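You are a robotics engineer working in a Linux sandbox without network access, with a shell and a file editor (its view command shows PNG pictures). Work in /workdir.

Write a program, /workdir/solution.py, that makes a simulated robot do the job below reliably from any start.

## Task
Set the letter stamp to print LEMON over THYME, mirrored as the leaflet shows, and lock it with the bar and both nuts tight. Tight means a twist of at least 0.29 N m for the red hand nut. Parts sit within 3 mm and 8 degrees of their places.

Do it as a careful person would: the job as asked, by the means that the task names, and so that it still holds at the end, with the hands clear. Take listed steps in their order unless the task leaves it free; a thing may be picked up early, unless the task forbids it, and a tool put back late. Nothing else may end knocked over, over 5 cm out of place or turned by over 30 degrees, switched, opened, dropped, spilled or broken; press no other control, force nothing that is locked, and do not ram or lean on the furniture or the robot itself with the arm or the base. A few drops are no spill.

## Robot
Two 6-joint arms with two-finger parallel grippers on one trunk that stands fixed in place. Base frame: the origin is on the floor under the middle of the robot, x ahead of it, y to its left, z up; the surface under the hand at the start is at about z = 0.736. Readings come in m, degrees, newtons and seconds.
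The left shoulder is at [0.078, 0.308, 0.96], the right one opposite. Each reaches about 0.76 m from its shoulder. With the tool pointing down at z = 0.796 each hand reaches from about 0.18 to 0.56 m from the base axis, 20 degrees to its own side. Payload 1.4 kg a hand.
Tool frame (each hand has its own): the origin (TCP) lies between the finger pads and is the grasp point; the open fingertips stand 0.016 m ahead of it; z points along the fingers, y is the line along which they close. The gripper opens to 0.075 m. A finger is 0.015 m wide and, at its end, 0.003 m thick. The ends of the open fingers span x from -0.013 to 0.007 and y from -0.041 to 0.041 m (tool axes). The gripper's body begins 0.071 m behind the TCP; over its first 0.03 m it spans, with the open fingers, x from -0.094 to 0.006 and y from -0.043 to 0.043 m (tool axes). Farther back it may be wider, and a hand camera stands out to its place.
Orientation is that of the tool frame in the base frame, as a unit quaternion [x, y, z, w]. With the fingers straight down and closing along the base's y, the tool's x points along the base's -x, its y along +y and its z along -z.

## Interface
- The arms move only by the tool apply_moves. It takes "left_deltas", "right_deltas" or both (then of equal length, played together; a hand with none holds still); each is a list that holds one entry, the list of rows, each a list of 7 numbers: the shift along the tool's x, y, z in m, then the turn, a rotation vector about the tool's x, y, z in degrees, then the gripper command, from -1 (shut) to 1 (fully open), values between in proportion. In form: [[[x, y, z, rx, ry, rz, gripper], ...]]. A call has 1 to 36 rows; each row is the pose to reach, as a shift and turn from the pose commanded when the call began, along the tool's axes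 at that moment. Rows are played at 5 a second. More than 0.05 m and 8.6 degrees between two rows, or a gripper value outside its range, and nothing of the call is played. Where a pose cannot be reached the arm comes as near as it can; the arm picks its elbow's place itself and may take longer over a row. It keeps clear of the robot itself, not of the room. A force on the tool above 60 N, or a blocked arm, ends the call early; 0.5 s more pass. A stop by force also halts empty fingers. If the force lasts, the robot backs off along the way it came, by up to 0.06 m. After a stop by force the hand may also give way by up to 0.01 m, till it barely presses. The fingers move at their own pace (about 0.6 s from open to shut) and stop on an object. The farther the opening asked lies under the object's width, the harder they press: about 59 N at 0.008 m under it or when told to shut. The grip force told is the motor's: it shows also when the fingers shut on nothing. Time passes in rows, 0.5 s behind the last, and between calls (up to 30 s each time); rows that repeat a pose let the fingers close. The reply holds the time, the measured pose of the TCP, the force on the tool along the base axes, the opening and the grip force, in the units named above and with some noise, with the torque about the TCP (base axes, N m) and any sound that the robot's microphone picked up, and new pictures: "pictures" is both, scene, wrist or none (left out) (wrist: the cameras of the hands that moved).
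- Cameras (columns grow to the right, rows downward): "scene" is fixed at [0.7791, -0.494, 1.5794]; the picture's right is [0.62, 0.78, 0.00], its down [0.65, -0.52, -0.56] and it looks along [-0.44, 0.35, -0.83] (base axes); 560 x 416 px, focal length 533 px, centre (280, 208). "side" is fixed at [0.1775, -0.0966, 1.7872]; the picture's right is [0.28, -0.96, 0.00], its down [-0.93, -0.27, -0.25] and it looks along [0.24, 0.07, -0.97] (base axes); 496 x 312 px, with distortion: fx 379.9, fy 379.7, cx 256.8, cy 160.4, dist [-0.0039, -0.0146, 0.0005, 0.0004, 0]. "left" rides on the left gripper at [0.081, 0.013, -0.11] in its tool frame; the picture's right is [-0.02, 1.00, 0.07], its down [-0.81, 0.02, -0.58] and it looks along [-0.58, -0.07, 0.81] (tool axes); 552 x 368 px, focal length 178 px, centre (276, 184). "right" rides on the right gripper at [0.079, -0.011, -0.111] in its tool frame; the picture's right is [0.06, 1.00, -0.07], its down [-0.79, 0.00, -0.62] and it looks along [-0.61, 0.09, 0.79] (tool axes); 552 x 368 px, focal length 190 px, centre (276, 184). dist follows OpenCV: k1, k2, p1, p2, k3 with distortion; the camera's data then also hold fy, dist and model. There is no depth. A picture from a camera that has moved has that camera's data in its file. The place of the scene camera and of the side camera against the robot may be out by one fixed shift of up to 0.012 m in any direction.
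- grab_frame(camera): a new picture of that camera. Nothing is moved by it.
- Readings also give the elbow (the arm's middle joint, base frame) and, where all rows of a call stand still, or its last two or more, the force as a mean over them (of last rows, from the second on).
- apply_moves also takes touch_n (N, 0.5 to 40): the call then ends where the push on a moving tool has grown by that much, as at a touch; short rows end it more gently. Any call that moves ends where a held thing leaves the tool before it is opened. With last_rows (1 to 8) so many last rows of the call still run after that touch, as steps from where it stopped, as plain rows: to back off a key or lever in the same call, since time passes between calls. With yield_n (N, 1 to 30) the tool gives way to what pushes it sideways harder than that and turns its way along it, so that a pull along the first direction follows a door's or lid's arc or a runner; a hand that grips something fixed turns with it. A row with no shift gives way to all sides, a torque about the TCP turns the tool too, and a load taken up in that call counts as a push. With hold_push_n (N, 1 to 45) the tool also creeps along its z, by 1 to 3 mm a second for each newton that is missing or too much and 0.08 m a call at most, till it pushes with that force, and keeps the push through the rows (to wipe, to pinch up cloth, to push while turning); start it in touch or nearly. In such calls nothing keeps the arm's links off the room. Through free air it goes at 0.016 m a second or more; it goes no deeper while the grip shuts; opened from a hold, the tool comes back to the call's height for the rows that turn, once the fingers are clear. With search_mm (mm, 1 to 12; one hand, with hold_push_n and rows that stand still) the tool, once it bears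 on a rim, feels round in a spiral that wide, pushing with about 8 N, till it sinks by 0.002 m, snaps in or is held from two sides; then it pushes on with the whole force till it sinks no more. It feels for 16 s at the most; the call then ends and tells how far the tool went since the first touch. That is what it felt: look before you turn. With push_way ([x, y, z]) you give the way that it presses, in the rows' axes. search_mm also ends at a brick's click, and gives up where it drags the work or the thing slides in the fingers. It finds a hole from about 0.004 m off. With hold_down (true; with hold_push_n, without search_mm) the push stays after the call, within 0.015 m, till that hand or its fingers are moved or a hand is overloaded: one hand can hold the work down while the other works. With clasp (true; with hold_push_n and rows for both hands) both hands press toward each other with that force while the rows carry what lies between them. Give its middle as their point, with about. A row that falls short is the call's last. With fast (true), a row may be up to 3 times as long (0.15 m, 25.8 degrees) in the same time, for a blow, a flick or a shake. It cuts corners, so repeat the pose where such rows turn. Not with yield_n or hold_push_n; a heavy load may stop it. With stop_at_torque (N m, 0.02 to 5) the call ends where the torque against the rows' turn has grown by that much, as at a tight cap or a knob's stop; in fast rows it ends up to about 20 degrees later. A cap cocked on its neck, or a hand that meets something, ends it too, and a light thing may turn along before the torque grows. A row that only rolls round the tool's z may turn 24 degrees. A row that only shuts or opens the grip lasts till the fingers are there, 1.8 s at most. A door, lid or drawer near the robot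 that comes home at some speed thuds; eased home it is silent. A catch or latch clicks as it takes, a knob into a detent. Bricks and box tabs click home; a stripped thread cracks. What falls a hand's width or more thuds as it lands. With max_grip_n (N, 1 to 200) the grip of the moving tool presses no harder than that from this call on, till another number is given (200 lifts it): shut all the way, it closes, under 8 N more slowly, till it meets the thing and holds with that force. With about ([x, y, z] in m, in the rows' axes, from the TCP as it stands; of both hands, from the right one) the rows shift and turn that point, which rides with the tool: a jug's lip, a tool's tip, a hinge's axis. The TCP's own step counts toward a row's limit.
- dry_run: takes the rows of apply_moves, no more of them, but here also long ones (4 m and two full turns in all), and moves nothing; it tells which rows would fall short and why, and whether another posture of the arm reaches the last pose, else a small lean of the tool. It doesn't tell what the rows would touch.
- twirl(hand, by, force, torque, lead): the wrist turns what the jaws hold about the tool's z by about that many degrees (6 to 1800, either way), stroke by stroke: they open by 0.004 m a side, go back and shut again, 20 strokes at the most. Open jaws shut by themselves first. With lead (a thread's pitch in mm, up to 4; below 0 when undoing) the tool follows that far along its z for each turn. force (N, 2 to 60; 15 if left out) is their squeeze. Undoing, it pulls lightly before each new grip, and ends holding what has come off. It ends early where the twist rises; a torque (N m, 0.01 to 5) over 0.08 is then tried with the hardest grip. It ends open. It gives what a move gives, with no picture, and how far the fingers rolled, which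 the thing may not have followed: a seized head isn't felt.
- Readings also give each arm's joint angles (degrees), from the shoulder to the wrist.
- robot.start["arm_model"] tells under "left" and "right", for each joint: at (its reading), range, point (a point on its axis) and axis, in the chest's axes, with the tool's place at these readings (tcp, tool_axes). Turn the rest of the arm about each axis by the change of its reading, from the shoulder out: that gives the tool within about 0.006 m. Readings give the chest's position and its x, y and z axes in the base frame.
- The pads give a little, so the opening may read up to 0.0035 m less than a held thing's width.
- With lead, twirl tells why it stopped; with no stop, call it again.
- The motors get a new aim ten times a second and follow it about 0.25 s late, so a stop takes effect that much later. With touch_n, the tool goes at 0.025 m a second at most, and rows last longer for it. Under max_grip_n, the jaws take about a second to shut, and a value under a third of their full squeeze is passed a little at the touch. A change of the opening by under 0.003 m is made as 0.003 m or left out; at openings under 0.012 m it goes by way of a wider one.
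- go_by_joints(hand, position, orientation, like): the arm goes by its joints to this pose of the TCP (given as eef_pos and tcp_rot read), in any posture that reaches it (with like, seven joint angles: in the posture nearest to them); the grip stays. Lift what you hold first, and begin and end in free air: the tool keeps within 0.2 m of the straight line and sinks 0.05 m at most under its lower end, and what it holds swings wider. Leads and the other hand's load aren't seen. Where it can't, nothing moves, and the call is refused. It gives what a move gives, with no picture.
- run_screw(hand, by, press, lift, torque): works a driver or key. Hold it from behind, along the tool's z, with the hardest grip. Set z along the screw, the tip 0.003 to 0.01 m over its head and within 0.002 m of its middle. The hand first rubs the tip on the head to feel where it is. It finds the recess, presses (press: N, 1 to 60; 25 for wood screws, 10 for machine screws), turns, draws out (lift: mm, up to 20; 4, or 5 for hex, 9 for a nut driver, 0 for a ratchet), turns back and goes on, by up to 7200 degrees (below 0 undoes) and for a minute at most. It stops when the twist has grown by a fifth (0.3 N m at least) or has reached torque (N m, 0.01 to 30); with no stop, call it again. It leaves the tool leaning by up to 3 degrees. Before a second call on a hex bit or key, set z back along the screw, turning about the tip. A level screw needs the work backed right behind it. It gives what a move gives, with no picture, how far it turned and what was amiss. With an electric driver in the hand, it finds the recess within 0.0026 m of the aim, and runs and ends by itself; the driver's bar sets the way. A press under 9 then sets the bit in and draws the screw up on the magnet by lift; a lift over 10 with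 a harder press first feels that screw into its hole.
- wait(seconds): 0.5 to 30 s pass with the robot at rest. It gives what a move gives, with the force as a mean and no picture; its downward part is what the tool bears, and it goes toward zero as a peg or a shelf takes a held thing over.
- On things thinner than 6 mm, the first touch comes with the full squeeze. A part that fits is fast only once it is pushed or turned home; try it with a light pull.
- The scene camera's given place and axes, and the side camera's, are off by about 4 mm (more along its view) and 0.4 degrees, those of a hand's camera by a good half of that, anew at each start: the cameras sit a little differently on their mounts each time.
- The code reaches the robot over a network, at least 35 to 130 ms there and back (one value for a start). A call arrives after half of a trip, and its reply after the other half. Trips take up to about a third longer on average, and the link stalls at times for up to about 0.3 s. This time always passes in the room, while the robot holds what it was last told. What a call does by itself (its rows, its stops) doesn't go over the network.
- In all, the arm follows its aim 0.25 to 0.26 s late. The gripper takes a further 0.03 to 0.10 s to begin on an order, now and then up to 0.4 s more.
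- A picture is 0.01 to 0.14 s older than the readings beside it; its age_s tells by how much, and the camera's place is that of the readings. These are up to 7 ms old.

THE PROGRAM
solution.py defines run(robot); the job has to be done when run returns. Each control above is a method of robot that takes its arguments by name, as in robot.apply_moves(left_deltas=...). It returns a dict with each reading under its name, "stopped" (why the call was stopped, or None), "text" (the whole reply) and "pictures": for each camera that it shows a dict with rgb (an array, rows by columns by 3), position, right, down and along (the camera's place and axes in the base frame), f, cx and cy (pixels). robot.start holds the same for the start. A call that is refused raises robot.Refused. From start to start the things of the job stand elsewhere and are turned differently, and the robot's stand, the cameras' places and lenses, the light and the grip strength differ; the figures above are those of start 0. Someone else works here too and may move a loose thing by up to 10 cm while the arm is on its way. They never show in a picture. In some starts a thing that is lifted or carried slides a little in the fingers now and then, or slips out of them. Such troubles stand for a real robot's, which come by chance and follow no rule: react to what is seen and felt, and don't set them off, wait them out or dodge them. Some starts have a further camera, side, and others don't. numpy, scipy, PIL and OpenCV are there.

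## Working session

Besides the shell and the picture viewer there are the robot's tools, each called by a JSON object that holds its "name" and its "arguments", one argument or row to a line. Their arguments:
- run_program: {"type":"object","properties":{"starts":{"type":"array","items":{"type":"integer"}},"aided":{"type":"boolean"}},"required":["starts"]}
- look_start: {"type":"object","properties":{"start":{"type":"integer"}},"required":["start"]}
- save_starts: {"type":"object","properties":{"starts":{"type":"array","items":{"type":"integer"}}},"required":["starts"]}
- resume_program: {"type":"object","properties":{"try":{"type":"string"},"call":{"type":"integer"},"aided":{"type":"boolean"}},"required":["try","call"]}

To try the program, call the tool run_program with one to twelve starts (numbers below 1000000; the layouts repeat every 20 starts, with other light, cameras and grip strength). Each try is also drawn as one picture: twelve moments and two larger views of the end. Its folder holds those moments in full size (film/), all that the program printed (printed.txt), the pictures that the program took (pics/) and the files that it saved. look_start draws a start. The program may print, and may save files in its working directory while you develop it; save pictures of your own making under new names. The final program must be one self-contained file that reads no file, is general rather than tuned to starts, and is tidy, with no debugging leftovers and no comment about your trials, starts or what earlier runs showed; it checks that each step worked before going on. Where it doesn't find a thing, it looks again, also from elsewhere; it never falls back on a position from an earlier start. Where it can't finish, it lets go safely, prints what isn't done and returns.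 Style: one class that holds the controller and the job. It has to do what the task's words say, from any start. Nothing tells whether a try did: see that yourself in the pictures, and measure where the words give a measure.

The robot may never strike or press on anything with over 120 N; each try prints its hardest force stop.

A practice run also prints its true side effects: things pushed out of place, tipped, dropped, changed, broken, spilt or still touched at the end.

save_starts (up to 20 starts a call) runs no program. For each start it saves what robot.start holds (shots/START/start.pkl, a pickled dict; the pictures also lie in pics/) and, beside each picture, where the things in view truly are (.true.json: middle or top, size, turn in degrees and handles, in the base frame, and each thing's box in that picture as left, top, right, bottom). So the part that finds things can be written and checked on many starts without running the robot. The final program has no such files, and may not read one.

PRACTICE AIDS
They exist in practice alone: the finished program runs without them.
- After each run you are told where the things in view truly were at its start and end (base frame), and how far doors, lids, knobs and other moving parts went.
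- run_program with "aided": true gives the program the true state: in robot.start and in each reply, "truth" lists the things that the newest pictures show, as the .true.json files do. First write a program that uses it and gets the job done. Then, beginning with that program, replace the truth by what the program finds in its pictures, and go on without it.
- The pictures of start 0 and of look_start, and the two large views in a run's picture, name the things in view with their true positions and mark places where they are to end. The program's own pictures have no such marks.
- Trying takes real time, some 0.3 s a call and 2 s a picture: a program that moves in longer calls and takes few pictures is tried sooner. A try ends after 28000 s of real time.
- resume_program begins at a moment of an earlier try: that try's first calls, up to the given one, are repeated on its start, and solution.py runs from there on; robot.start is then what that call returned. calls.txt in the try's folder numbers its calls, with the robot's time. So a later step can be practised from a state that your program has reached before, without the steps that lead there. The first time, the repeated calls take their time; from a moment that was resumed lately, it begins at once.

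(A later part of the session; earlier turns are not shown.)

```bash
cd /workdir; cat src/p4_plan.py; cat src/p5_job.py
```

```text
# ---------------------------------------------------------------- arm errors and planning

# How far the readings may be off: six joint zeros, sag of four joints (degrees), the camera's mount (mm, degrees).
# Together they turn the tool by degrees, but shift it by no more than some millimetres.
USUAL_ERRORS = np.array([0, 0, 0, 0, 0, 0, 0.5, -1.7, -0.4, 0.3, 0, 0, 0, 0, 0, 0])
ERROR_SPREAD = np.array([1, 3, 4, 4, 3, 3, 0.5, 0.7, 0.6, 0.6, 2, 2, 2, 0.2, 0.2, 0.2])
TOOL_SHIFT = np.array([0.0025, 0.004, 0.0025])
JOINT_FRICTION = np.array([0.05, 0.3, 0.08, 0.48, 0.48, 0.55])
TRIM_GAIN = np.array([0.15, 0.3, 0.5, 0.2, 0.1, 0.1])
JOINT_DELAY = np.array([0, 0, 0, 0.45, 0.45, 0.45])
VECTOR_UNIT = np.array([MM, MM, MM, 1, 1, 1])
PAD, TIP = 0.010, 0.016
HAND_OUTLINE = np.array([(x, side * y, z) for side in (-1, 1) for x, y, z in (
    (-0.094, 0.047, -0.066), (-0.094, 0.047, -0.1), (0.015, 0.047, -0.066),
    (0.097, 0.027, -0.095), (0.097, 0.027, -0.125))])

# The robot keeps these balls round a hand (middle, radius) off its shelf (front, top) and off the arm's foot.
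HAND_BALLS = np.array([(x, side * y, z, radius) for side in (-1, 1) for x, y, z, radius in (
    (10, 37, 5, 19), (-21, 20, -41, 60), (-38, 11, -82, 74), (90, 5, -127, 24))]) * MM
SHELF, ARM_FOOT = (0.15, 0.854), 0.045


def joint_error(errors, joints):
    """True less read joint angles: a fixed part, and a part that grows with the lever of the arm's weight."""
    q = np.radians(np.moveaxis(joints, -1, 0))
    tool, forearm = -np.sin(q[1] + q[2] + q[3]), np.sin(q[1] + q[2] - 0.24)
    shoulder, elbow = np.sin(q[1]) + 0.5 * forearm + 0.2 * tool - 1.2, forearm + 0.4 * tool - 1
    levers = [0 * tool, shoulder, elbow, tool, np.cos(q[4]), 0 * tool]
    return errors[:6] + np.stack(levers, -1) * np.pad(errors[6:10], 1)


def grid(*axes):
    return [axis.ravel() for axis in np.meshgrid(*axes, indexing="ij")]


def shortfall(room, wanted, unit):
    return np.maximum(wanted - room, 0) / unit


def trunk_room(hand, joints):
    """How far the hand stays off the trunk, as the robot itself reckons it."""
    middles = carry_points(forward(hand, joints), HAND_BALLS[:, :3])
    shelf = norm(np.maximum(middles[..., ::2] - SHELF, 0), axis=-1)
    foot = norm((middles - ARM_BASE[hand])[..., :2], axis=-1) - ARM_FOOT
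    return (np.minimum(shelf, foot) - HAND_BALLS[:, 3]).min(-1)


def strain(hand, joints):
    """Cost of each posture: it grows near the joints' ends, a straight elbow and the trunk, and is infinite beyond."""
    room = np.minimum(joints - JOINT_LOW, JOINT_HIGH - joints) / [10, 10, 30, 6, 20, 12]
    within = (room > 0).all(1)
    room[within, 0] = np.minimum(room[within, 0], (trunk_room(hand, joints[within]) + 0.005) / 0.04)
    return np.where((room > 0).all(1), (np.maximum(1 - room, 0)**2 + 4 * np.exp(-12 * abs(room))).sum(1), np.inf)


def nearest_reachable(hand, joints):
    """The tool's poses for these postures, with the elbow kept bent, the joints in range and the hand off the trunk."""
    low, high = JOINT_LOW - 4, JOINT_HIGH + 4
    joints = np.clip(joints + np.outer(np.maximum(low - joints, 0)[:, 2], [0, -0.5, 1, -0.5, 0, 0]), low, high)
    return shift(np.maximum(-trunk_room(hand, joints), 0)) @ forward(hand, joints)


def box_points(low, high, step):
    """Points on the faces of a box."""
    points = np.stack(grid(*(np.linspace(a, b, int((b - a) / step) + 2) for a, b in zip(low, high))), 1)
    return points[((points == low) | (points == high)).any(1)]


def gripper_points(opening):
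    """Points on the fingers, the body and the camera of a hand, in its tool frame."""
    parts = [box_points((-0.094, -0.047, -0.1), (0.012, 0.047, -0.066), 0.02),
             box_points((0.067, -0.027, -0.125), (0.097, 0.027, -0.095), 0.02)]
    for side in (-1, 1):
        tip, pad, root = finger_corners(side, opening).reshape(3, 4, 3)
        rings = np.concatenate([np.linspace(tip, pad, 3, endpoint=False), np.linspace(pad, root, 8)])
        parts += [rings.reshape(-1, 3), (rings[:, :2] + rings[:, 2:]).reshape(-1, 3) / 2]
    return np.concatenate(parts)


def lowest(poses, points):
    """Height of the lowest of the points that ride with each pose."""
    return (poses[..., 2, :3] @ points.T).min(-1) + poses[..., 2, 3]


def ease(count):
    """Shares of a way from 0 to 1, in steps that begin and end gently."""
    return (1 - np.cos(np.linspace(0, np.pi, count + 1))) / 2


def between(begin, end, shares):
    step = to_vector(inv(begin) @ end)
    return np.array([begin @ from_vector(share * step) for share in shares])


def carry_points(poses, points):
    """The points that ride with each of the poses."""
    return points @ np.swapaxes(poses[..., :3, :3], -1, -2) + poses[..., None, :3, 3]


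def gap(points, pose, size):
    """Distance from points to a box that stands on the origin of `pose`; below zero inside it."""
    beyond = abs(apply(inv(pose), points) - [0, 0, size[2] / 2]) - size / 2
    return norm(np.maximum(beyond, 0), axis=-1) + np.minimum(beyond.max(-1), 0)


def same_turns(name):
    return turn(2, np.arange(0, 360, SYMMETRY.get(name, 360)))


def nearest_turn(name, pose, like):
    """Of the poses in which a part looks the same, the one that is turned most like another."""
    poses = pose @ same_turns(name)
    return poses[(poses[:, :3, :3] * like[:3, :3]).sum((1, 2)).argmax()]


def along_ray(pose, eye, rise):
    """A pose that is slid along its line of sight until it has risen by that much."""
    ray = (pose - eye)[:3, 3]
    return shift(*ray * rise / min(ray[2], -0.5 * norm(ray))) @ pose


def alike(thing, other, tolerance):
    """Whether two readings show the same part in about the same pose; a fallen block may lie on either side."""
    turned = norm(to_vector(inv(other.pose) @ nearest_turn(thing.name, thing.pose, other.pose))[3:])
    if thing.name == "?":
        turned = np.degrees(norm((thing.pose - other.pose)[:, 2]))
    return thing.name == other.name and norm((thing.pose - other.pose)[:2, 3]) < tolerance and turned < 15


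def dipped(scale, side, across, along, height, share=1.0, yaw=0.0):
    """Pose against its seat of a block that is tilted to dip one corner of its foot.

    The corner's place is given in mm from the pocket's corner under it: inward, and up from the rim.
    """
    corner = np.multiply([-SIZE["block"][0] / 2, side * SIZE["block"][1] / 2, 0], scale * MM)
    place = corner + np.multiply([across, -side * along, POCKET_DEPTH * scale + height], MM)
    return turn(2, yaw) @ shift(*place) @ turn(1, -15 * share) @ turn(0, -9.5 * side * share) @ shift(*-corner)


def hooked(place, hole, along, aside, height, pitch=0.0, yaw=0.0):
    """Pose of a part that is tilted about its hole, which lies at `hole` on its x; offsets from `place` in mm."""
    return place @ shift(along * MM, aside * MM, height * MM) @ turn(2, yaw) @ turn(1, pitch) @ shift(-hole)


def tween(*steps):
    """Values for each row, from steps that give the row at which they are reached and then the values."""
    rows, *columns = np.transpose(steps)
    return np.transpose([np.interp(np.arange(rows[-1] + 1), rows, column) for column in columns])


def spiral(spacing, count):
    """Evenly spread points round the origin, from the inside out."""
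    steps = np.arange(count)
    return spacing * steps[:, None]**0.5 * np.stack([np.cos(2.4 * steps), np.sin(2.4 * steps)], 1)


def wobble(steps, amplitudes, period):
    """Adds a swing that dies away at both ends."""
    rows = np.arange(len(steps))
    return steps + np.outer(np.sin(2 * np.pi * rows / period) * np.minimum(rows, rows[::-1]).clip(0, 5) / 5, amplitudes)


def insertion(press):
    """The way of a block into its pocket, as arguments of dipped; the aim lies deeper by `press` mm."""
    return tween((0, 4, 4.5, 3, 1, 0), (4, 4, 4.5, -4.5, 1, 0), (12, 1, -8, -4.5 - press, 1, 0),
                 (20, -7, -6, -5.5 - press, 1, 0), (36, -5, -6, -8 - press / 2, 0, 0),
                 (40, -3, -3, -10, 0, 2), (44, 3, 2, -10, 0, -2), (48, 0, 0, -13, 0, 0))


# The way of the bar down its stud, as arguments of hooked.
BAR_PITCH = 14
SINKING = wobble(tween((0, 0, 0, -5, BAR_PITCH, 0), (8, -1, 0, -7, 12, 0), (28, 0, 0, -12, 9, 0)), [0, 4, 0, 0, 0], 10)
LOWERING = wobble(tween((0, 0, 0, -12, 9, 0), (25, -1, 0, -10, 1, 0), (60, -1, 0, -21, -3, 0), (66, 0, 0, -21, 0, 0)),
                  [0, 0, 0, 0, 2.5], 9)


def upright(hand, poses, roll=0.0):
    """Level poses in the same places, turned so that the wrist of a hand on a nut there is rolled that far."""
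    level = turn(2, heading((poses[..., :3, 3] - ARM_BASE[hand]).T) - 90 - roll)
    level[..., :3, 3] = poses[..., :3, 3]
    return level


@lru_cache(maxsize=None)
def grips_of(kind, scale):
    """Ways to hold a part: the tool's poses in its frame, the widths held, and the costs of carrying and fitting.

    A lean above zero tips the hand toward its camera. A block is held off-centre, so that the fingers miss its
    neighbour. The stamp is held by a stud, or across its "type".
    """
    leans, back = [-50, -40, -30, -20, -10, 0, 7, 14, 21, 30, 38, 44, 49], 0
    if kind == "block":
        x, yaw, lean = grid([0], range(0, 360, 90), range(-130, 131, 10))
        z, width = STEM - 6 + 0.15 * np.maximum(lean - 110, 0), np.where(yaw % 180, *STEM_SIZE)
        cost = np.where((yaw % 180 == 0) & (lean < -80), np.inf, 0)
        usable = [(yaw == 0) & (abs(lean - 20) <= 10), (yaw == 180) & (abs(lean) <= 20)]
        fitting = np.select(usable, [((lean - 15) / 15)**2, (lean / 20)**2], np.inf)
        back = np.select(usable, [10 - 0.18 * lean, -3.5 - 0.1 * lean]) * MM
    elif kind == "nut":
        x, yaw, lean, back = grid([0], [90], leans, [0, 0.004, 0.008])
        z, width, cost = 9.5, SIZE["nut"][0] + 0 * x, (back / 0.003)**2
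        fitting = np.where((lean == 0) & (back == 0), 0, np.inf)
    elif kind == "bar":
        x, yaw, lean = grid([-62, -30, 0, 30, 62], [0], leans)
        z, width, cost = 7.5, SIZE["bar"][1] + 0 * x, abs(x) / 50
        fitting = np.where((x == 62) & (abs(lean - BAR_PITCH) < 8), ((lean - BAR_PITCH) / 5)**2, np.inf)
    elif kind == "stamp":
        x, yaw, lean = grid([-STUD_X, STUD_X], [yaw for yaw in range(0, 360, 15) if abs(yaw % 180 - 90) <= 45], leans)
        z, width = PLATE + 9, 5 + 0 * x
        fitting = cost = ((yaw % 180 - 90) / 25)**2
    else:
        x, yaw, lean = grid([0], [0, 180], leans)
        z, width = PLATE + 7, SIZE["bar"][1] + 2 * STEM_SIZE[1] + 0 * x
        fitting = cost = (lean / 40)**2
    pads = shift(x * scale * MM, 0, z * scale * MM) @ turn(2, yaw) @ shift(-back)
    poses = pads @ turn(1, -lean) @ DOWN @ shift(z=-PAD)
    return SimpleNamespace(poses=poses, widths=width * scale * MM, carrying=cost, fitting=fitting)


@lru_cache(maxsize=None)
def braces(scale):
    """The tool's poses beside the stamp in which shut fingers keep it from turning with the nut on its +x stud."""
    yaw, outward, aside = grid(range(0, 360, 45), (15, 30, 45), (-20, 0, 20))
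    stud = STUD_X * scale * MM
    poses = shift(-stud, 0, 0.012) @ turn(1, -outward) @ turn(0, aside) @ turn(2, yaw) @ DOWN @ shift(z=-TIP)
    points = carry_points(poses, gripper_points(0.0))
    bulge = -np.where(points[..., 2] < PLATE * MM, points[..., 1], 1).min(1)
    poses = (shift(y=SIZE["stamp"][1] / 2 * scale * MM + bulge) @ poses)[bulge < 0.025]
    return poses[norm(carry_points(poses, gripper_points(0.0))[..., :2] - [stud, 0], axis=2).min(1) > 0.13]


# ---------------------------------------------------------------- the controller and the job

OPEN, SHUT = 0.075, 0.0
FINGER_ROOM = 0.016
ROUGH_TABLE_HEIGHT = 0.736
TRAVEL_HEIGHT = 0.072
WORKING_DEPTH = 0.185
GROUND_CELL = 0.004
RELAY_COST = 4.0
TIGHT = 0.42
NUT_ROLLS = (-90, 0, 90)
PATIENCE = 6000
PARK = {hand: shift(0.28, 1.15 * ARM_BASE[hand][1], 0.95) @ DOWN for hand in HANDS}


class StampSetter:
    """A step that meets a setback raises InterruptedError and is begun again; RuntimeError gives the job up."""

    def __init__(self, robot):
        self.robot, self.reply = robot, robot.start
        self.table, self.scale = ROUGH_TABLE_HEIGHT, 1.0
        self.things, self.fitted, self.tight, self.arms = [], (), (), {}
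        self.stamp = self.berth = self.ground = self.middle = None
        self.limits, self.backdrop, self.relays, self.burdens = (0.5, -0.4, 0.4), 0.58, 0, {}
        for hand in HANDS:
            mount = inv(self.read_pose(hand)) @ camera_pose(robot.grab_frame(camera=hand)["pictures"][hand])
            self.arms[hand] = SimpleNamespace(aim=self.read_pose(hand), opening=OPEN, given_mount=mount, parked=False,
                                              errors=USUAL_ERRORS, trim=np.zeros(6), adrift=False,
                                              last_free=self.read_pose(hand), load=None, failures=[])

    # ------------------------------------------------------------ readings

    def read_pose(self, hand):
        pose = shift(*self.reply[hand + "_eef_pos"])
        pose[:3, :3] = Rotation.from_quat(self.reply[hand + "_tcp_rot"]).as_matrix()
        return pose

    def true_pose(self, hand, joints):
        return forward(hand, joints + joint_error(self.arms[hand].errors, joints))

    def tool(self, hand):
        return self.true_pose(hand, inverse(hand, self.read_pose(hand)))

    def joints_for(self, hand, poses):
        joints, errors = inverse(hand, poses), self.arms[hand].errors
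        return joints - joint_error(errors, joints - joint_error(errors, joints))

    def mount(self, hand):
        arm = self.arms[hand]
        return arm.given_mount @ from_vector(arm.errors[10:] * VECTOR_UNIT)

    def size_of(self, name):
        return np.multiply(SIZE[kind_of(name)], self.scale * MM)

    def corners_of(self, name, margin=0.0):
        length, width, height = self.size_of(name)
        outline = rectangle(length + 2 * margin, width + 2 * margin)
        return np.array([(x, y, z) for x, y in outline for z in (-margin, height + margin)])

    def on_stamp(self, place, stamps=None):
        """Pose of a place on the stamp, as it stands or in each of the given poses."""
        return (self.stamp.pose if stamps is None else stamps) @ shift(*np.multiply(place, self.scale * MM))

    def seat_pose(self, seat, stamps=None):
        return self.on_stamp((seat.x, seat.y, seat.z), stamps)

    def pending(self):
        """The seats that are not done with, in their order."""
        return [seat for seat in SEATS if seat not in (self.tight if seat.name == "nut" else self.fitted)]

    def look(self, hand):
        """A picture from a hand's camera, without the fingers and the gripper's body."""
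        tool, opening = self.tool(hand), self.reply[hand + "_opening"]
        view = make_view(self.robot.grab_frame(camera=hand)["pictures"][hand], tool @ self.mount(hand))
        body = list(product((-0.09, 0.014), (-0.048, 0.048), (-0.066, -0.16)))
        for corners in (finger_corners(-1, opening), finger_corners(1, opening), body):
            hide(view, apply(tool, corners))
        view.hand, view.joints = hand, inverse(hand, self.read_pose(hand))
        return view

    # ------------------------------------------------------------ moving

    def play(self, hand, joints, **options):
        """Runs through rows of joint angles; False if one of the stops in `options` ended them early."""
        arm = self.arms[hand]
        poses = nearest_reachable(hand, joints + arm.trim)
        for first in range(0, len(poses), 36):
            part = poses[first:first + 36]
            rows = [[*row, 2 * arm.opening / OPEN - 1] for row in to_vector(inv(arm.aim) @ part).tolist()]
            self.reply = self.robot.apply_moves(**{hand + "_deltas": [rows]}, fast=not options, **options)
            ended = self.reply["stopped"] or "out of reach" in self.reply["text"]
            arm.aim, arm.parked = part[-1], False
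            for halted in HANDS if ended else ():
                self.arms[halted].aim, self.arms[halted].adrift = self.read_pose(halted), True
            if arm.load and self.reply[hand + "_opening"] < 0.4 * arm.load.width:
                raise InterruptedError("the load slipped out")
            if ended and not options:
                raise InterruptedError(self.reply["stopped"] or "out of reach")
            if ended:
                return False
        return True

    def restate_aim(self, hand, aim):
        """After a stop it is only roughly known where the arms aim; this gives one an exact aim again."""
        arm = self.arms[hand]
        with suppress(self.robot.Refused):
            self.reply = self.robot.go_by_joints(
                hand=hand, position=aim[:3, 3].tolist(), like=list(self.reply[hand + "_joint angles"]),
                orientation=Rotation.from_matrix(aim[:3, :3]).as_quat().tolist())
            arm.adrift = self.reply["stopped"]
            arm.aim = self.read_pose(hand) if arm.adrift else aim
        note("  restated", arm.adrift, to_vector(inv(arm.aim) @ self.read_pose(hand)) / VECTOR_UNIT)

    def set_fingers(self, hand, opening):
        """Opens or shuts the fingers, with the arm's aim eased to where the arm is."""
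        arm, joints = self.arms[hand], inverse(hand, self.read_pose(hand))
        if norm((arm.aim - self.read_pose(hand))[:3, 3]) > 0.002 and opening > arm.opening:
            self.play(hand, [joints])
        arm.opening = opening
        self.play(hand, [joints, joints])

    def follow(self, hand, poses, **options):
        """Moves the tool through poses; each joint's aim leads by what its friction and delay hold it back."""
        joints = self.joints_for(hand, np.concatenate([[self.tool(hand)], poses, poses[-1:]]))
        steps = np.diff(joints, axis=0)
        lead = JOINT_FRICTION * np.clip(steps[:-1] / 0.002, -1, 1) + JOINT_DELAY * steps[1:]
        return self.play(hand, joints[1:-1] + lead, **options)

    def glide(self, hand, *goals, speed=0.06):
        """Moves the tool along straight lines; a long way down goes slowly and ends where the tool meets something."""
        guard = {"touch_n": 30} if (self.tool(hand) - goals[-1])[2, 3] > 0.028 else {}
        lines = []
        for begin, end in zip((self.tool(hand), *goals), goals):
            way = norm(to_vector(inv(begin) @ end) * [1, 1, 1, MM, MM, MM])
            lines.append(between(begin, end, ease(round(2.5 + 5 * way / (0.024 if guard else speed)))[1:]))
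        if not self.follow(hand, np.concatenate(lines), **guard):
            raise InterruptedError("the hand met something")

    def settle(self, hand, goal, tolerance=0.001):
        """Brings the tool to a pose in free air, learning how far its joints rest off their aims; gives the miss."""
        arm = self.arms[hand]
        for _ in range(3):
            q0 = inverse(hand, self.read_pose(hand))  #dev
            self.glide(hand, goal)
            short = self.joints_for(hand, goal) - inverse(hand, self.read_pose(hand))
            note("  settle", (goal - self.tool(hand))[:3, 3] * 1000, "dq", self.joints_for(hand, goal) - q0, "res", short, "trim", arm.trim)
            miss = norm((goal - self.tool(hand))[:3, 3])
            if miss < 0.007:
                arm.trim = np.clip(arm.trim + TRIM_GAIN * short.clip(-0.7, 0.7), -3 * TRIM_GAIN, 3 * TRIM_GAIN)
            if miss < tolerance:
                break
        return miss

    def riding_points(self, hand):
        """Outermost points of a hand and of its load, in the tool's frame."""
        arm = self.arms[hand]
        parts = [HAND_OUTLINE, finger_corners(-1, arm.opening), finger_corners(1, arm.opening)]
        if arm.load:
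            parts.append(apply(arm.load.held, self.corners_of(arm.load.name)))
        return np.concatenate(parts)

    def raised(self, hand, pose):
        """The pose above this one from which a hand may travel; where room is short there, it lies a little aside."""
        rise = max(0.0, self.table + TRAVEL_HEIGHT - lowest(pose, self.riding_points(hand)))
        offsets = spiral(0.003, 1000)
        poses = shift(*offsets.T, rise) @ pose
        beyond = np.maximum(self.depth_of(poses, self.riding_points(hand)) + 0.015 - self.backdrop, 0)
        cost = strain(hand, self.joints_for(hand, poses)) + norm(offsets, axis=1) / 0.035 + beyond / 0.01
        return poses[cost.argmin()]

    def rise(self, hand):
        tool = self.tool(hand)
        above = self.raised(hand, tool)
        way = (above - tool)[:3, 3]
        if way[2] > 0.005:
            clear = [shift(z=min(way[2], 0.03)) @ tool] if norm(way[:2]) > 0.004 else []
            self.glide(hand, *clear, above, speed=0.1)

    def travel(self, hand, goal):
        """Goes by the joints to a pose in free air, clear of the trunk and no lower than the straight line."""
        if goal is not PARK[hand]:
            self.park(other_than(hand))
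        self.rise(hand)
        arm = self.arms[hand]
        if arm.adrift:
            self.restate_aim(hand, arm.aim)
        begin, end = inverse(hand, arm.aim), self.joints_for(hand, goal)
        for count in range(2, 80):
            share = ease(count)
            poses = self.true_pose(hand, begin + share[:, None] * (end - begin))
            low = lowest(poses, self.riding_points(hand))
            poses[:, 2, 3] += np.maximum(low[0] + share * (low[-1] - low[0]) - low, 0)
            poses[:, 0, 3] += np.maximum(0.015 - trunk_room(hand, self.joints_for(hand, poses)), 0)
            steps = to_vector(inv(poses[:-1]) @ poses[1:])
            pace = max(norm(steps[:, :3], axis=1).max() / 0.05, norm(steps[:, 3:], axis=1).max() / 21)
            if pace < min(count / 7, 1)**2:
                break
        self.play(hand, self.joints_for(hand, np.concatenate([poses[1:], poses[-1:]])))
        arm.last_free = arm.aim

    def move_over(self, hand, pose):
        self.travel(hand, self.raised(hand, pose))

    def park(self, hand):
        if not self.arms[hand].parked:
            self.travel(hand, PARK[hand])
            self.arms[hand].parked = True

    def depth_of(self, poses, points):
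        """How far ahead the points of a hand lie in each pose; what stands at the back leans away, so height helps."""
        x, _, z = np.moveaxis(carry_points(poses, points), -1, 0)
        return (x - 0.3 * (z - self.table)).max(-1)

    def in_bounds(self, hand, poses, at_work=False):
        """Whether the hand keeps off the other hand, the table and whatever stands round the things.

        At work on a part beyond the working area, it may take the room right over that part.
        """
        _, y, z = np.moveaxis(carry_points(poses, HAND_OUTLINE), -1, 0)
        far, right, left = self.limits
        within = (y > right) & (y < left) & (y * np.sign(ARM_BASE[hand][1]) > -0.22) & (z > self.table)
        far = np.maximum(far, poses[..., 0, 3] + 0.03) if at_work else far
        return within.all(-1) & (self.depth_of(poses, HAND_OUTLINE) < far)

    def widen_limits(self, *places):
        for x, y, _ in places:
            far, right, left = self.limits
            self.limits = min(max(far, x + 0.025), self.backdrop), min(right, y - 0.08), max(left, y + 0.08)

    def view_from_above(self, hands, spot, distance, floor, roll=None):
        """A picture of a spot by the best placed hand, with no part of it under `floor`; None if out of reach."""
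        tilts, rolls, ahead, aside = grid(range(-20, 61, 10), range(-100, 101, 20), (5, 15, 25), range(-45, 46, 15))
        choices = []
        for hand in hands:
            poses = turn(2, heading(spot - ARM_BASE[hand])) @ turn(1, -tilts) @ turn(2, rolls) @ DOWN
            rays = (poses @ turn(1, -ahead) @ turn(0, aside))[:, :3, 2]
            poses[:, :3, 3] = spot - poses[:, :3, :3] @ self.mount(hand)[:3, 3]
            away = (self.table + floor - lowest(poses, self.riding_points(hand))) / np.maximum(-rays[:, 2], 1e-3)
            away = np.maximum(away, distance)
            poses[:, :3, 3] -= rays * away[:, None]
            change = rolls - (-inverse(hand, self.arms[hand].aim)[5] if roll is None else roll)
            cost = (5 * away + 5 * (1 + rays[:, 2]) + abs(change) / 120 + (aside / 60)**2 + ((ahead - 15) / 25)**2
                    + 0.2 * strain(hand, self.joints_for(hand, poses)))
            cost += np.maximum(self.depth_of(poses, self.riding_points(hand)) - self.backdrop, 0) / 0.01
            cost[~self.in_bounds(hand, poses)] = np.inf
            choices.append((cost.min(), hand, poses[cost.argmin()]))
        cost, hand, pose = min(choices)
        if np.isinf(cost):
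            return None
        self.rise(hand)
        self.arms[hand].opening = SHUT if self.arms[hand].load else OPEN
        self.travel(hand, pose)
        return self.look(hand)
```

```bash
cd /workdir; sed -n 1,330p src/p8_do.py
```

```text
    # ------------------------------------------------------------ picking up and putting down

    def contact_height(self, hand, aimed):
        """How far above its aim lies what the tool presses on; the readings miss a fifth of the arm's give."""
        return 1.25 * (self.tool(hand) - aimed)[2, 3]

    def touch_down(self, hand, pose, depths=(0.005, 0.009, 0.013)):
        """Lowers the tool past the pose at which it should touch; gives how far above that pose it did.

        Near its foot an arm is stiff, so there it goes in smaller steps.
        """
        if norm((pose[:3, 3] - ARM_BASE[hand])[:2]) < 0.23:
            depths = np.arange(depths[0] - 0.004, depths[-1] + 0.001, 0.002)
        for depth in depths:
            self.glide(hand, shift(z=-depth) @ pose, speed=0.025)
            pressed = self.contact_height(hand, shift(z=-depth) @ pose)
            note("  touch", (pressed - depth) * 1000, "pressed", pressed * 1000, self.reply[hand + "_ft_force"])
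            if pressed * max(self.reply[hand + "_ft_force"][2] / 10, 1) > 0.003:
                break
        return pressed - depth

    def check_load(self, view):
        """Finds in a picture how the load sits between the fingers."""
        load = self.arms[view.hand].load
        in_tool = altered(view, pose=self.mount(view.hand))
        spread = [0.1, 1, 0.1, 0.1, 0.1, 0.3] if load.name == "bar" else [3, 0.5, 0.3, 0.1, 0.1, 0.1]
        matches = [match_part(in_tool, load.name, self.scale, shift(slide) @ load.held, spread, (2, 1))
                   for slide in ((0,) if load.name == "bar" else (0, -0.004, 0.004))]
        match = max(matches, key=lambda match: match.score + match.strokes - 40 * abs(match.pose - load.held)[0, 3])
        note("  load", match.score, to_vector(shift(z=-PAD) @ match.pose @ inv(load.held) @ shift(z=PAD)) / VECTOR_UNIT, match.strokes, match.outline)
        snap(match, "load")  #dev
        if match.score > (0.75 if load.name == "nut" else 0.3):
            load.held = match.pose

    def close_in(self, hand, thing, grip, height, least):
        """Takes a look at a thing and moves to that height over its grip; gives the camera's pose."""
        view = self.look(hand)
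        if thing is self.stamp:
            self.require_stamp(view)
        elif self.confirm(view, thing) < least:
            thing.checked = False
            raise InterruptedError("a part was not in its place")
        miss = self.settle(hand, shift(z=height) @ thing.pose @ grip, 0.0015 + height / 5)
        if miss > 0.008 + height / 5 or self.reply[hand + "_ft_force"][2] > 20:
            raise InterruptedError("the hand was hindered")
        return view.pose

    def pick(self, thing, plan):
        """Closes in on a thing by sight, feels for the surface under it if there is room, and lifts it."""
        hand, arm, grip = plan.hand, self.arms[plan.hand], turn(2, plan.slack) @ plan.grip
        opening = self.opening_for(thing, plan.width)
        surface = lowest(thing.pose, self.corners_of(thing.name)) + (thing is self.stamp) * PLATE * self.scale * MM
        low = lowest(thing.pose @ grip, finger_corners(1, 0)) - surface
        feel = low < 0.008 or self.feeling_effort(hand, thing.pose @ grip[None], thing, opening) < 12
        arm.failures.append(thing.pose @ grip)
        arm.opening = OPEN
        self.move_over(hand, thing.pose @ grip)
        arm.opening = opening if feel else plan.width + FINGER_ROOM
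        self.close_in(hand, thing, grip, 0.025, 0.3)
        eye = self.close_in(hand, thing, grip, max(0.007 - low, 0), 0.12)
        if feel:
            self.glide(hand, shift(z=0.007 - low) @ thing.pose @ grip)
            thing.pose = along_ray(thing.pose, eye, self.touch_down(hand, shift(z=-low) @ thing.pose @ grip))
            self.glide(hand, shift(z=max(0.003 - low, 0)) @ thing.pose @ grip)
            if thing is not self.stamp:
                self.close_in(hand, thing, grip, max(0.001 - low, 0), 0)
        tool = self.tool(hand)
        self.set_fingers(hand, SHUT)
        thing.held, thing.width = inv(tool) @ thing.pose @ turn(2, plan.slack), plan.width
        thing.held[1, 3] = inv(plan.grip)[1, 3]
        note("  grip", self.reply[hand + "_opening"] * 1000, plan.width * 1000, self.reply[hand + "_grasp_force"], (thing.held - inv(plan.grip))[:3, 3] * 1000)
        if not -0.004 < self.reply[hand + "_opening"] - plan.width < 0.0025:
            self.set_fingers(hand, plan.width + FINGER_ROOM)
            thing.checked = False
            raise InterruptedError("the grip missed")
        arm.load, thing.trust, thing.origin, thing.tries = thing, 1.0, thing.pose, 0
        arm.failures.pop()
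        if thing is not self.stamp:
            self.rise(hand)
            self.check_load(self.look(hand))

    def rake_in(self, thing, plan):
        """Draws a part that can't be gripped where it lies nearer to an arm."""
        self.arms[plan.hand].opening = SHUT
        self.arms[plan.hand].failures.append(thing.pose @ plan.grip)
        self.move_over(plan.hand, thing.pose @ plan.grip)
        for height, least in ((0.025, 0.3), (0.01, 0)):
            self.close_in(plan.hand, thing, plan.grip, height, least)
        pose = thing.pose @ plan.grip
        pose = shift(z=self.touch_down(plan.hand, pose) - 0.005) @ pose
        self.glide(plan.hand, shift(*plan.way) @ pose, speed=0.03)
        self.rise(plan.hand)
        thing.pose, thing.checked = shift(*plan.way) @ thing.pose, False

    def release(self, hand, room=FINGER_ROOM):
        """Lets go and lifts the fingers straight off; what the freed hand has sprung aside is made up for."""
        arm, tool = self.arms[hand], self.tool(hand)
        load, arm.load = arm.load, None
        load.pose = tool @ load.held
        self.set_fingers(hand, load.width + room)
        x, y, z = (tool - self.tool(hand))[:3, 3]
        self.glide(hand, *shift(0.6 * x, 0.6 * y, np.array([0.003, 0.022]) - z) @ tool, speed=0.08)
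        note("  lifted", x * 1000, y * 1000, (tool - self.tool(hand))[:2, 3] * 1000)
        self.rise(hand)
        self.set_fingers(hand, OPEN)

    def set_down(self, hand, spot):
        """Puts the load down on a spot or, when that has failed three times, back where it was taken from."""
        load = self.arms[hand].load
        load.tries += 1
        spot = load.origin if load.tries > 3 else spot
        self.move_over(hand, spot @ inv(load.held))
        view = self.look(hand)
        self.check_load(view)
        if spot is not load.origin:
            self.check_spot(view, load, spot)
        self.settle(hand, shift(z=0.007) @ spot @ inv(load.held), 0.003)
        height = self.touch_down(hand, spot @ inv(load.held))
        self.glide(hand, shift(z=height - 0.001) @ spot @ inv(load.held))
        self.release(hand)
        load.pose[2, 3] = spot[2, 3]
        stands = self.confirm(self.look(hand), load) > 0.3
        load.checked = stands and load.name != "?"
        if not stands:
            self.set_fingers(hand, SHUT)
            if self.reply[hand + "_opening"] > 0.4 * load.width:
                self.arms[hand].load = load
                raise InterruptedError("the load clung to a finger")

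    def put_aside(self, hand):
        """Puts the load down in the best free place."""
        load = self.arms[hand].load
        if not self.stamp.checked:
            self.search_stamp([hand])
        spots, costs = self.resting_places(load)
        spots, costs = spots.reshape(-1, 4, 4), (costs + self.effort(hand, spots @ inv(load.held))).ravel()
        costs += self.crowding(spots @ inv(load.held), load.width + FINGER_ROOM, load)
        self.set_down(hand, spots[costs.argmin()] if np.isfinite(costs).any() else load.origin)

    def require_stamp(self, view):
        """Makes sure that the stamp is still about where it was, and finds how the load sits."""
        before = self.stamp.pose
        if self.arms[view.hand].load:
            self.check_load(view)
        seen = self.locate_stamp(view)
        if not seen and not self.search_stamp([view.hand]):
            raise RuntimeError("the stamp is not in view")
        if not seen or norm((self.stamp.pose - before)[:3, 3]) > 0.02:
            raise InterruptedError("the stamp was not in its place")

    def arrange_stamp(self):
        """True if the stamp is within good reach; else clears a part out of its way or moves it."""
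        pending = self.pending()
        urgent = pending[:1] if pending[0] in TYPE_SEATS else pending
        handy = all(self.seat_effort(seat, self.stamp.pose[None]).min() < 2.5 for seat in urgent)
        if self.fitted and handy and not self.overhangs():
            return True
        plan = self.choose_berth()
        if plan.hand is None:
            return True
        obstacles = sorted(self.in_the_way(self.stamp_path(plan.spot)), key=lambda thing: thing.checked)
        if not obstacles:
            self.move_stamp(plan)
        elif not obstacles[0].checked:
            self.examine(obstacles[0])
        else:
            self.clear_away(obstacles[0])
        return False

    def clear_away(self, thing):
        """Moves a part out of the stamp's way; if that is much harder than reckoned, the berth is chosen anew."""
        seat = next(seat for seat in SEATS if kind_of(seat.name) == kind_of(thing.name))
        plan = self.plan(thing, seat, direct=False)
        if plan.cost > 5 * self.burden_of(thing):
            self.burdens[thing.name] = plan.cost / 3
        else:
            self.pick(thing, plan)
            self.set_down(plan.hand, plan.spot)

    def slide_stamp(self, plan):
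        """Slides the stamp by its type, which is held lightly and right down on the plate so that it can't tip."""
        hand, arm, stamp = plan.hand, self.arms[plan.hand], self.stamp
        arm.opening = plan.width + FINGER_ROOM
        self.move_over(hand, stamp.pose @ plan.grip)
        for height in (0.025, 0.007):
            self.close_in(hand, stamp, plan.grip, height, 0)
        stamp.pose = shift(z=self.touch_down(hand, stamp.pose @ plan.grip)) @ stamp.pose
        stamp.held, stamp.width = inv(self.tool(hand)) @ stamp.pose, plan.width
        arm.load, arm.opening = stamp, plan.width - 0.0025
        path = shift(z=-0.003) @ self.stamp_path(plan.spot)[::2] @ plan.grip
        self.glide(hand, *path, speed=0.04)
        lag = (path[-1] - self.tool(hand))[:2, 3]
        self.glide(hand, shift(*lag.clip(-0.025, 0.025)) @ path[-1], speed=0.04)
        note("  slid", lag * 1000, (path[-1] - self.tool(hand))[:3, 3] * 1000, self.reply[hand + "_opening"] * 1000, plan.width * 1000, self.reply[hand + "_grasp_force"], self.reply[hand + "_ft_force"])

    def move_stamp(self, plan):
        view = self.view_from_above([plan.hand], plan.spot[:3, 3], 0.24, TRAVEL_HEIGHT) or self.look(plan.hand)
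        self.check_spot(view, self.stamp, plan.spot)
        if BAR_SEAT in self.fitted:
            self.slide_stamp(plan)
        else:
            self.pick(self.stamp, plan)
            places = self.stamp_path(plan.spot)
            lift = 0.011 if self.fitted and self.footing_of(places).min() > 0.01 else 0.018
            path = places[::2] @ inv(self.stamp.held)
            self.glide(plan.hand, *shift(z=lift) @ path, speed=0.05)
            self.touch_down(plan.hand, path[-1])
        self.release(plan.hand)
        self.require_stamp(self.look(plan.hand))

    # ------------------------------------------------------------ fitting the parts

    def load_offset(self, hand, seat):
        """Shift and turn of the load from its seat."""
        return to_vector(inv(self.seat_pose(seat)) @ self.tool(hand) @ self.arms[hand].load.held)

    def seating(self, hand, seat):
        """The tool's pose in which the load is in its seat."""
        place = self.seat_pose(seat)
        return (upright(hand, place) if seat.name == "nut" else place) @ inv(self.arms[hand].load.held)

    def guide(self, hand, *poses, speed=0.025):
        """Moves the load along straight lines."""
        self.glide(hand, *(pose @ inv(self.arms[hand].load.held) for pose in poses), speed=speed)

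    def gauge_load(self, hand, pose):
        """Rests the load in a pose, to learn how far it is from the camera; False if it finds no rest there."""
        load = self.arms[hand].load
        self.guide(hand, shift(z=0.007) @ pose, speed=0.06)
        height, tool = self.touch_down(hand, pose @ inv(load.held), (0.005, 0.009)), self.tool(hand)
        rests = -0.0065 < height < 0.01
        if rests:
            load.held = inv(tool) @ along_ray(tool @ load.held, tool @ self.mount(hand), -height)
        return rests

    def aim_at(self, hand, seat, loose=()):
        """Renews the stamp's pose from close by, but keeps the height at which the seat was felt."""
        felt = self.seat_pose(seat)[2, 3]
        self.locate_stamp(self.look(hand), loose)
        self.stamp.pose = shift(z=felt - self.seat_pose(seat)[2, 3]) @ self.stamp.pose

    def press_along(self, hand, poses):
        """Moves the load through poses; gives the height at which it ends."""
        path = poses @ inv(self.arms[hand].load.held)
        self.follow(hand, path[1:])
        return poses[-1, 2, 3] + self.contact_height(hand, path[-1])

    def insert_block(self, hand, seat, attempt):
        """Dips one corner of the tilted block into the pocket, slides it into the pocket's corner and rights it there.

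        That pushes the stamp a little toward the corner's side, so the side with more room is taken.
        """
        def poses(side, *steps):
            return self.seat_pose(seat) @ [dipped(self.scale, side, *step) for step in steps]

        def cost(side):
            pushed = self.stamp.pose @ shift(y=0.008 * side)
            room = min(self.footing_of(pushed), self.room_at(self.rim_of(pushed), self.stamp).min(), 0.03)
            inward = side * seat.y < 0
            return (self.effort(hand, poses(side, (0, 0, 0)) @ inv(load.held))[0]
                    + (-1)**attempt * (inward * (1.5 if len(self.fitted) > 4 else 0.2) + ((0.03 - room) / 0.015)**2))

        load = self.arms[hand].load
        side = min((-1, 1), key=cost)
        on_rim = self.seat_pose(seat) @ shift(-0.009, 0.005 * np.sign(seat.y), POCKET_DEPTH * self.scale * MM)
        self.guide(hand, shift(z=0.032) @ on_rim, speed=0.08)
        if not self.gauge_load(hand, on_rim):
            return False
        self.guide(hand, shift(z=0.005) @ on_rim, *poses(side, (0, 4, 5)), speed=0.04)
        self.aim_at(hand, seat)
        path = poses(side, *insertion((3.5, 2, 5, 3.5, 0.5)[attempt]))
        self.settle(hand, path[0] @ inv(load.held), 0.0015)
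        height = self.press_along(hand, path) - self.seat_pose(seat)[2, 3]
        note("  insert", side, height * 1000, self.load_offset(hand, seat) / VECTOR_UNIT, self.reply[hand + "_ft_force"], "attempt", attempt)
        return abs(height) < 0.004

    def stud_top(self, hand, seat):
        """Pose of the top of the stud that a part goes onto first, turned as the part is then."""
        top = self.on_stamp((seat.x or STUD_X, 0, PLATE + STUD))
        return upright(hand, top) if seat.name == "nut" else top

    def hook_on(self, hand, seat, hole=0.0, pitch=0.0):
        """Taps the load on the stud, beside its hole and then in a spiral round it; True once it has sunk on.

        Where a tap ends higher than those before, they had sunk unnoticed, and the spiral begins anew.
        """
        def poised(x, y):
            return self.stud_top(hand, seat) @ turn(1, pitch) @ shift(x - hole, y)

        self.guide(hand, shift(z=0.012) @ poised(0, 0), speed=0.06)
        self.aim_at(hand, seat)
        if not self.gauge_load(hand, poised(0.005 + hole / 16, 0)):
            return False
        level, misses, grip = 0.0, 0, inv(self.arms[hand].load.held)
        for _ in range(20):
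            offset = spiral(0.8 * MM, 20)[misses] - [pitch * 0.1 * MM, 0]
            self.glide(hand, shift(z=0.007) @ self.tool(hand), shift(z=level + 0.007) @ poised(*offset) @ grip)
            self.aim_at(hand, seat)
            self.settle(hand, shift(z=level + 0.005) @ poised(*offset) @ grip, 0.0015)
            rise = self.touch_down(hand, shift(z=level) @ poised(*offset) @ grip, [0.006])
            note("  tap", offset * 1000, rise * 1000, self.load_offset(hand, seat)[:3] * 1000, spy(self, hand, seat))
            if rise < -0.0018:
                self.aim_at(hand, seat)
                miss = (self.tool(hand) @ inv(grip) @ shift(hole) - self.stud_top(hand, seat))[:2, 3]
                note("  miss", miss * 1000)
                return norm(miss) < 0.007
            level, misses = (level + rise, 0) if rise > 0.002 else (level + rise / 2, misses + 1)
        return False

    def feel(self, hand, pose, most=0.0):
        """How far above a pose the shut fingertips touch something that stands `most` above it at the most."""
        self.arms[hand].opening = SHUT
        self.move_over(hand, pose)
        self.settle(hand, shift(z=most + 0.008) @ pose, 0.002)
        return self.touch_down(hand, pose, np.arange(0.005 - most, 0.016, 0.005))

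    def rub_home(self, hand):
        """Feels the plate, then rubs with the fingertips on the bar's far end until it lies flat on the plate."""
        beside = self.on_far_end() @ shift(0.016, [-0.022, 0.022], self.size_of("bar")[2])
        pose = shift(z=self.feel(hand, beside[self.effort(hand, beside).argmin()])) @ self.on_far_end()
        height, angles = self.feel(hand, pose, STUD * MM), np.linspace(0, 4 * np.pi, 21)
        for radius in (0.004, 0.004, 0.006, 0.006, 0.008, 0.008):
            note("  bar end", height * 1000)
            if height < 0.003:
                break
            self.follow(hand, shift(radius * np.cos(angles), radius * np.sin(angles), height - 0.004) @ pose)
            height += self.touch_down(hand, shift(z=height) @ pose, np.arange(0.005, height + 0.012, 0.006))
        return -0.0025 < height < 0.003
```

```bash
cd /workdir; sed -n 330,581p src/p8_do.py; sed -n 900,940p runs/060_start551/calls.txt | tr '\n' ';'
```

```text
    def lay_bar(self, hand, seat):
        """Hooks the held end of the bar onto its stud and lowers the bar between the rows."""
        hole = STUD_X * self.scale * MM
        if not self.hook_on(hand, seat, hole, BAR_PITCH):
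            return False
        for steps, short in ((SINKING, 0.005), (wobble(LOWERING, [3.5, 0, 0, 0, 0], 14), 0.012)):
            path = hooked(self.stud_top(hand, seat), hole, *steps.T)
            height = self.press_along(hand, path) - path[-1, 2, 3]
            note("  lower", height * 1000, self.load_offset(hand, seat) / VECTOR_UNIT, self.reply[hand + "_ft_force"], spy(self, hand, seat))
            if height > short:
                raise InterruptedError("the bar did not go down")
        return True

    def on_far_end(self, stamps=None):
        """The tool's pose in which the fingertips rest on the far end of the seated bar."""
        return self.on_stamp((-56, 0, PLATE + SIZE["bar"][2]), stamps) @ DOWN @ shift(z=-TIP)

    def start_nut(self, hand, seat):
        """Sets the nut on its stud and turns it a little under light pressure, so that the thread takes."""
        if not self.hook_on(hand, seat):
            return False
        self.press_along(hand, upright(hand, shift(z=-0.009) @ self.stud_top(hand, seat), 30 * ease(8)))
        note("  started", spy(self, hand, seat))
        return True

    def is_seated(self, hand, seat):
        """Whether the part that has just been let go is in its seat: the bar is felt, the others are looked at."""
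        if seat.name == "bar":
            self.aim_at(hand, seat, (seat,))
            return self.rub_home(hand)
        for roll in (None, 0, 70, -70):
            view = self.look(hand) if roll is None else self.view_from_above(
                [hand], self.seat_pose(seat)[:3, 3], 0.18, TRAVEL_HEIGHT, roll)
            if view and self.locate_stamp(view, (seat,)):
                if shows_part(view, seat.name, self.seat_pose(seat), self.scale):
                    return True
                note("  letter not read", roll)
        return False

    def take_back(self, hand, thing, seat):
        """Grips a part again that is not in its seat as it should be."""
        self.rise(hand)
        self.arms[hand].opening = thing.width + FINGER_ROOM
        self.move_over(hand, self.seat_pose(seat) @ inv(thing.held))
        self.aim_at(hand, seat, (seat,))
        for height in (0.02, 0):
            self.settle(hand, self.seat_pose(seat) @ shift(z=height) @ inv(thing.held), 0.002)
        self.set_fingers(hand, SHUT)
        self.arms[hand].load = thing

    def brace_stamp(self, hand, seat):
        """Stands the shut fingers beside the stamp's far end and leaves them there."""
        view = self.view_from_above([hand], self.middle_of(self.stamp), 0.2, TRAVEL_HEIGHT)
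        self.require_stamp(view or self.look(hand))
        poses, costs = (values[0] for values in self.bracing_effort(hand, seat, self.stamp.pose[None]))
        pose = poses[(costs + self.crowding(poses, SHUT, self.stamp)).argmin()]
        off = shift(*0.012 * np.sign(seat.x) * self.stamp.pose[:2, 1])
        self.arms[hand].opening = SHUT
        self.move_over(hand, off @ pose)
        self.glide(hand, off @ pose, pose)
        self.arms[hand].parked = True

    def gauge_nut(self, hand, poses, place):
        """How far off its place a nut is seen at each roll of the wrist; the arm's errors turn along with the wrist."""
        offsets = []
        for roll in NUT_ROLLS:
            self.glide(hand, poses(roll, 0.022), speed=0.1)
            found = sight(self.look(hand), "nut", place, 0.02, self.scale)
            offsets.append(found[0].pose[:2, 3] - place[:2] if found else (0, 0))
        note("  nut offsets", np.multiply(offsets, 1000))
        return np.transpose(offsets)

    def turn_nut(self, hand, poses, drag):
        """Turns the held nut by half a turn, in small steps from where it resists; gives the twist at the end."""
        roll, twist = -90, 0.0
        while roll < 82 and twist < TIGHT:
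            rolls = np.linspace(roll, 90, 2 + int(90 - roll) // 6)
            resisted = not self.follow(hand, poses(rolls, -0.004), stop_at_torque=0.25)
            roll = max(roll, to_vector(inv(poses(0)) @ self.tool(hand))[5]) if resisted else 90
            twist = 0.0 if resisted else self.reply[hand + "_torque"][2] - drag
            note("  stroke", resisted, roll, twist, self.reply[hand + "_opening"] * 1000, self.reply[hand + "_ft_force"], spy(self, hand, self.pending()[0]))
            while (resisted or 0.15 < twist < TIGHT) and roll < 100:
                resisted, roll = False, roll + 4
                self.follow(hand, poses(np.array([roll - 2, roll]), -0.004))
                twist = self.reply[hand + "_torque"][2] - drag
                note("  step", roll, twist, self.reply[hand + "_ft_force"], self.reply[other_than(hand) + "_ft_force"])
        if twist > 0.1:
            self.glide(hand, poses(roll - 10 * twist), speed=0.02)
        return twist

    def tighten(self, seat):
        """Screws a nut down in half turns until the twist has risen enough, while the other hand braces the stamp."""
        def poses(roll, lift=0.0):
            x, y = (np.interp(roll, NUT_ROLLS, values) for values in offsets)
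            return shift(x, y, height + lift) @ upright(hand, self.seat_pose(seat), roll) @ grip

        hand, grips = HANDS[self.seat_effort(seat, self.stamp.pose[None]).argmin()], grips_of("nut", self.scale)
        grip, (width, _, thickness) = grips.poses[grips.fitting.argmin()], self.size_of("nut")
        height, offsets, drags = 0.0, np.zeros((2, len(NUT_ROLLS))), [0.1]
        if not self.is_seated(hand, seat):
            self.fitted = self.fitted[:-1]
            raise InterruptedError("the nut has come off")
        self.brace_stamp(other_than(hand), seat)
        self.move_over(hand, poses(0))
        self.require_stamp(self.look(hand))
        height = self.feel(hand, poses(0, thickness - lowest(grip, finger_corners(1, 0))), 0.006)
        self.glide(hand, poses(0, 0.022))
        self.set_fingers(hand, width + FINGER_ROOM)
        self.aim_at(hand, seat)
        offsets = self.gauge_nut(hand, poses, self.seat_pose(seat)[:3, 3] + [0, 0, height])
        for _ in range(24):
            self.glide(hand, poses(0, 0.022), poses(-90, 0.022), speed=0.1)
            self.glide(hand, poses(-90))
            self.set_fingers(hand, SHUT)
            if abs(self.reply[hand + "_opening"] - width) > 0.004:
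                raise InterruptedError("the grip missed the nut")
            twist = self.turn_nut(hand, poses, np.median(drags))
            if twist < 0.1:
                drags.append(self.reply[hand + "_torque"][2])
                height -= THREAD / 2 * MM
            self.set_fingers(hand, width + 0.007)
            self.glide(hand, shift(z=0.022) @ self.tool(hand), speed=0.1)
            self.arms[hand].opening = width + FINGER_ROOM
            if twist >= TIGHT:
                self.tight += (seat,)
                self.locate_stamp(self.look(hand))
                note("TIGHT", twist, seated(self, seat))
                return
        raise InterruptedError("the nut did not tighten")

    def put_in(self, hand, seat):
        """Brings the load into its seat, in a few attempts if need be."""
        for attempt in range(5):
            self.move_over(hand, self.seating(hand, seat))
            self.require_stamp(self.look(hand))
            if seat in TYPE_SEATS:
                done = self.insert_block(hand, seat, attempt)
            else:
                done = self.lay_bar(hand, seat) if seat == BAR_SEAT else self.start_nut(hand, seat)
            if done:
                return
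        raise InterruptedError("a part did not go in")

    def fit_part(self, seat):
        """Fits a part, or else brings it to where it can be taken in a better grip."""
        self.berth = self.stamp.pose
        thing = self.find(seat.name)
        reach = self.reach_effort(thing, thing.pose[None])[0]
        if reach > (30 if thing.name in STROKES else 5) and (plan := self.plan_rake(thing)).cost < 2 * reach:
            self.rake_in(thing, plan)
            return
        if np.isinf(reach) or np.isinf((plan := self.plan(thing, seat, direct=thing.name == seat.name)).cost):
            if thing.name == seat.name:
                raise RuntimeError(f"the {seat.name} can't be brought to its seat")
            self.forget(thing)
            return
        self.pick(thing, plan)
        hand = plan.hand
        if plan.spot is not None:
            self.set_down(hand, plan.spot)
            self.relays += 1
            return
        self.arms[hand].failures.append(self.seating(hand, seat))
        self.put_in(hand, seat)
        self.release(hand, 0.011)
        if not self.is_seated(hand, seat):
            self.take_back(hand, thing, seat)
            raise InterruptedError("a part was not in its seat")
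        self.forget(thing)
        self.arms[hand].failures.pop()
        self.fitted, self.relays, self.burdens = self.fitted + (seat,), 0, {}
        note("FITTED", seat, seated(self, seat))

    # ------------------------------------------------------------ the job

    def free(self, hand):
        """Empties and raises a hand."""
        arm, opening = self.arms[hand], self.reply[hand + "_opening"]
        load = arm.load
        if load and opening < 0.4 * load.width:
            arm.load, load.checked, pose = None, False, self.tool(hand) @ load.held
            load.pose = shift(*pose[:2, 3], self.table) @ turn(2, heading(pose[:, 0]))
            note("DROPPED", load.name)
        elif load and load is self.stamp:
            self.touch_down(hand, shift(z=self.table - (self.tool(hand) @ load.held)[2, 3]) @ self.tool(hand))
            self.release(hand)
        elif load:
            self.put_aside(hand)
        elif arm.opening == SHUT and opening > 0.003:
            self.set_fingers(hand, opening + 0.008)
        self.rise(hand)

    def recover(self):
        """Frees both hands; where one is hindered, the other makes way and it goes back to where it came from."""
        for hand in HANDS:
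            try:
                self.free(hand)
            except InterruptedError:
                self.travel(other_than(hand), PARK[other_than(hand)])
                if self.arms[hand].adrift:
                    self.restate_aim(hand, self.arms[hand].last_free)
                raise

    def advance(self):
        """Takes the next step of the job."""
        seat = self.pending()[0]
        if self.ground is None:
            self.look_round()
        if not self.stamp.checked:
            self.search_stamp(HANDS)
        if self.arrange_stamp():
            (self.tighten if seat in self.fitted else self.fit_part)(seat)

    def work(self):
        restore(self)  #dev
        steps = Counter()
        while self.pending():
            steps[self.pending()[0]] += 1
            if steps[self.pending()[0]] > (16 if self.fitted else 30) or self.reply["t"] > PATIENCE:
                raise RuntimeError("there were too many setbacks")
            try:
                self.recover()
                keep(self)  #dev
                self.advance()
            except (InterruptedError, ValueError, self.robot.Refused) as setback:
                note("SETBACK", setback)
                if self.stamp:
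                    self.stamp.checked = False

    def withdraw(self):
        """Lets go of everything and takes both hands clear."""
        for _ in range(5):
            with suppress(InterruptedError, RuntimeError, self.robot.Refused):
                self.recover()
                keep(self)  #dev
                for hand in HANDS:
                    self.arms[hand].opening, self.arms[hand].parked = OPEN, False
                    self.park(hand)
                return

    def run(self):
        try:
            self.work()
        except RuntimeError as reason:
            note("GAVE UP", reason)
            print(f"Not done, as {reason}: " + ", ".join(seat.name for seat in self.pending()))
        self.withdraw()


def run(robot):
    StampSetter(robot).run()
900 1508.0 s grab_frame;901 1513.9 s apply_moves;902 1514.0 s grab_frame;903 1517.5 s apply_moves;904 1517.5 s grab_frame;905 1519.2 s apply_moves;906 1520.4 s apply_moves;907 1521.9 s apply_moves;908 1523.3 s apply_moves;909 1524.5 s apply_moves;910 1524.5 s grab_frame;911 1525.9 s apply_moves;912 1527.1 s apply_moves;913 1528.2 s apply_moves;914 1529.2 s apply_moves;915 1531.0 s apply_moves;916 1531.0 s grab_frame;917 1533.3 s apply_moves;918 1533.4 s grab_frame;919 1537.5 s apply_moves;920 1539.1 s apply_moves;921 1540.2 s apply_moves;922 1541.0 s apply_moves;923 1542.3 s apply_moves;924 1544.2 s apply_moves;925 1545.8 s apply_moves;926 1546.5 s apply_moves;927 1547.9 s apply_moves;928 1548.0 s grab_frame;929 1550.6 s apply_moves;930 1554.9 s apply_moves;931 1555.0 s grab_frame;932 1558.6 s apply_moves;933 1558.7 s grab_frame;934 1560.5 s apply_moves;935 1561.6 s apply_moves;936 1563.2 s apply_moves;937 1564.5 s apply_moves;938 1565.9 s apply_moves;939 1565.9 s grab_frame;940 1567.6 s apply_moves;
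```

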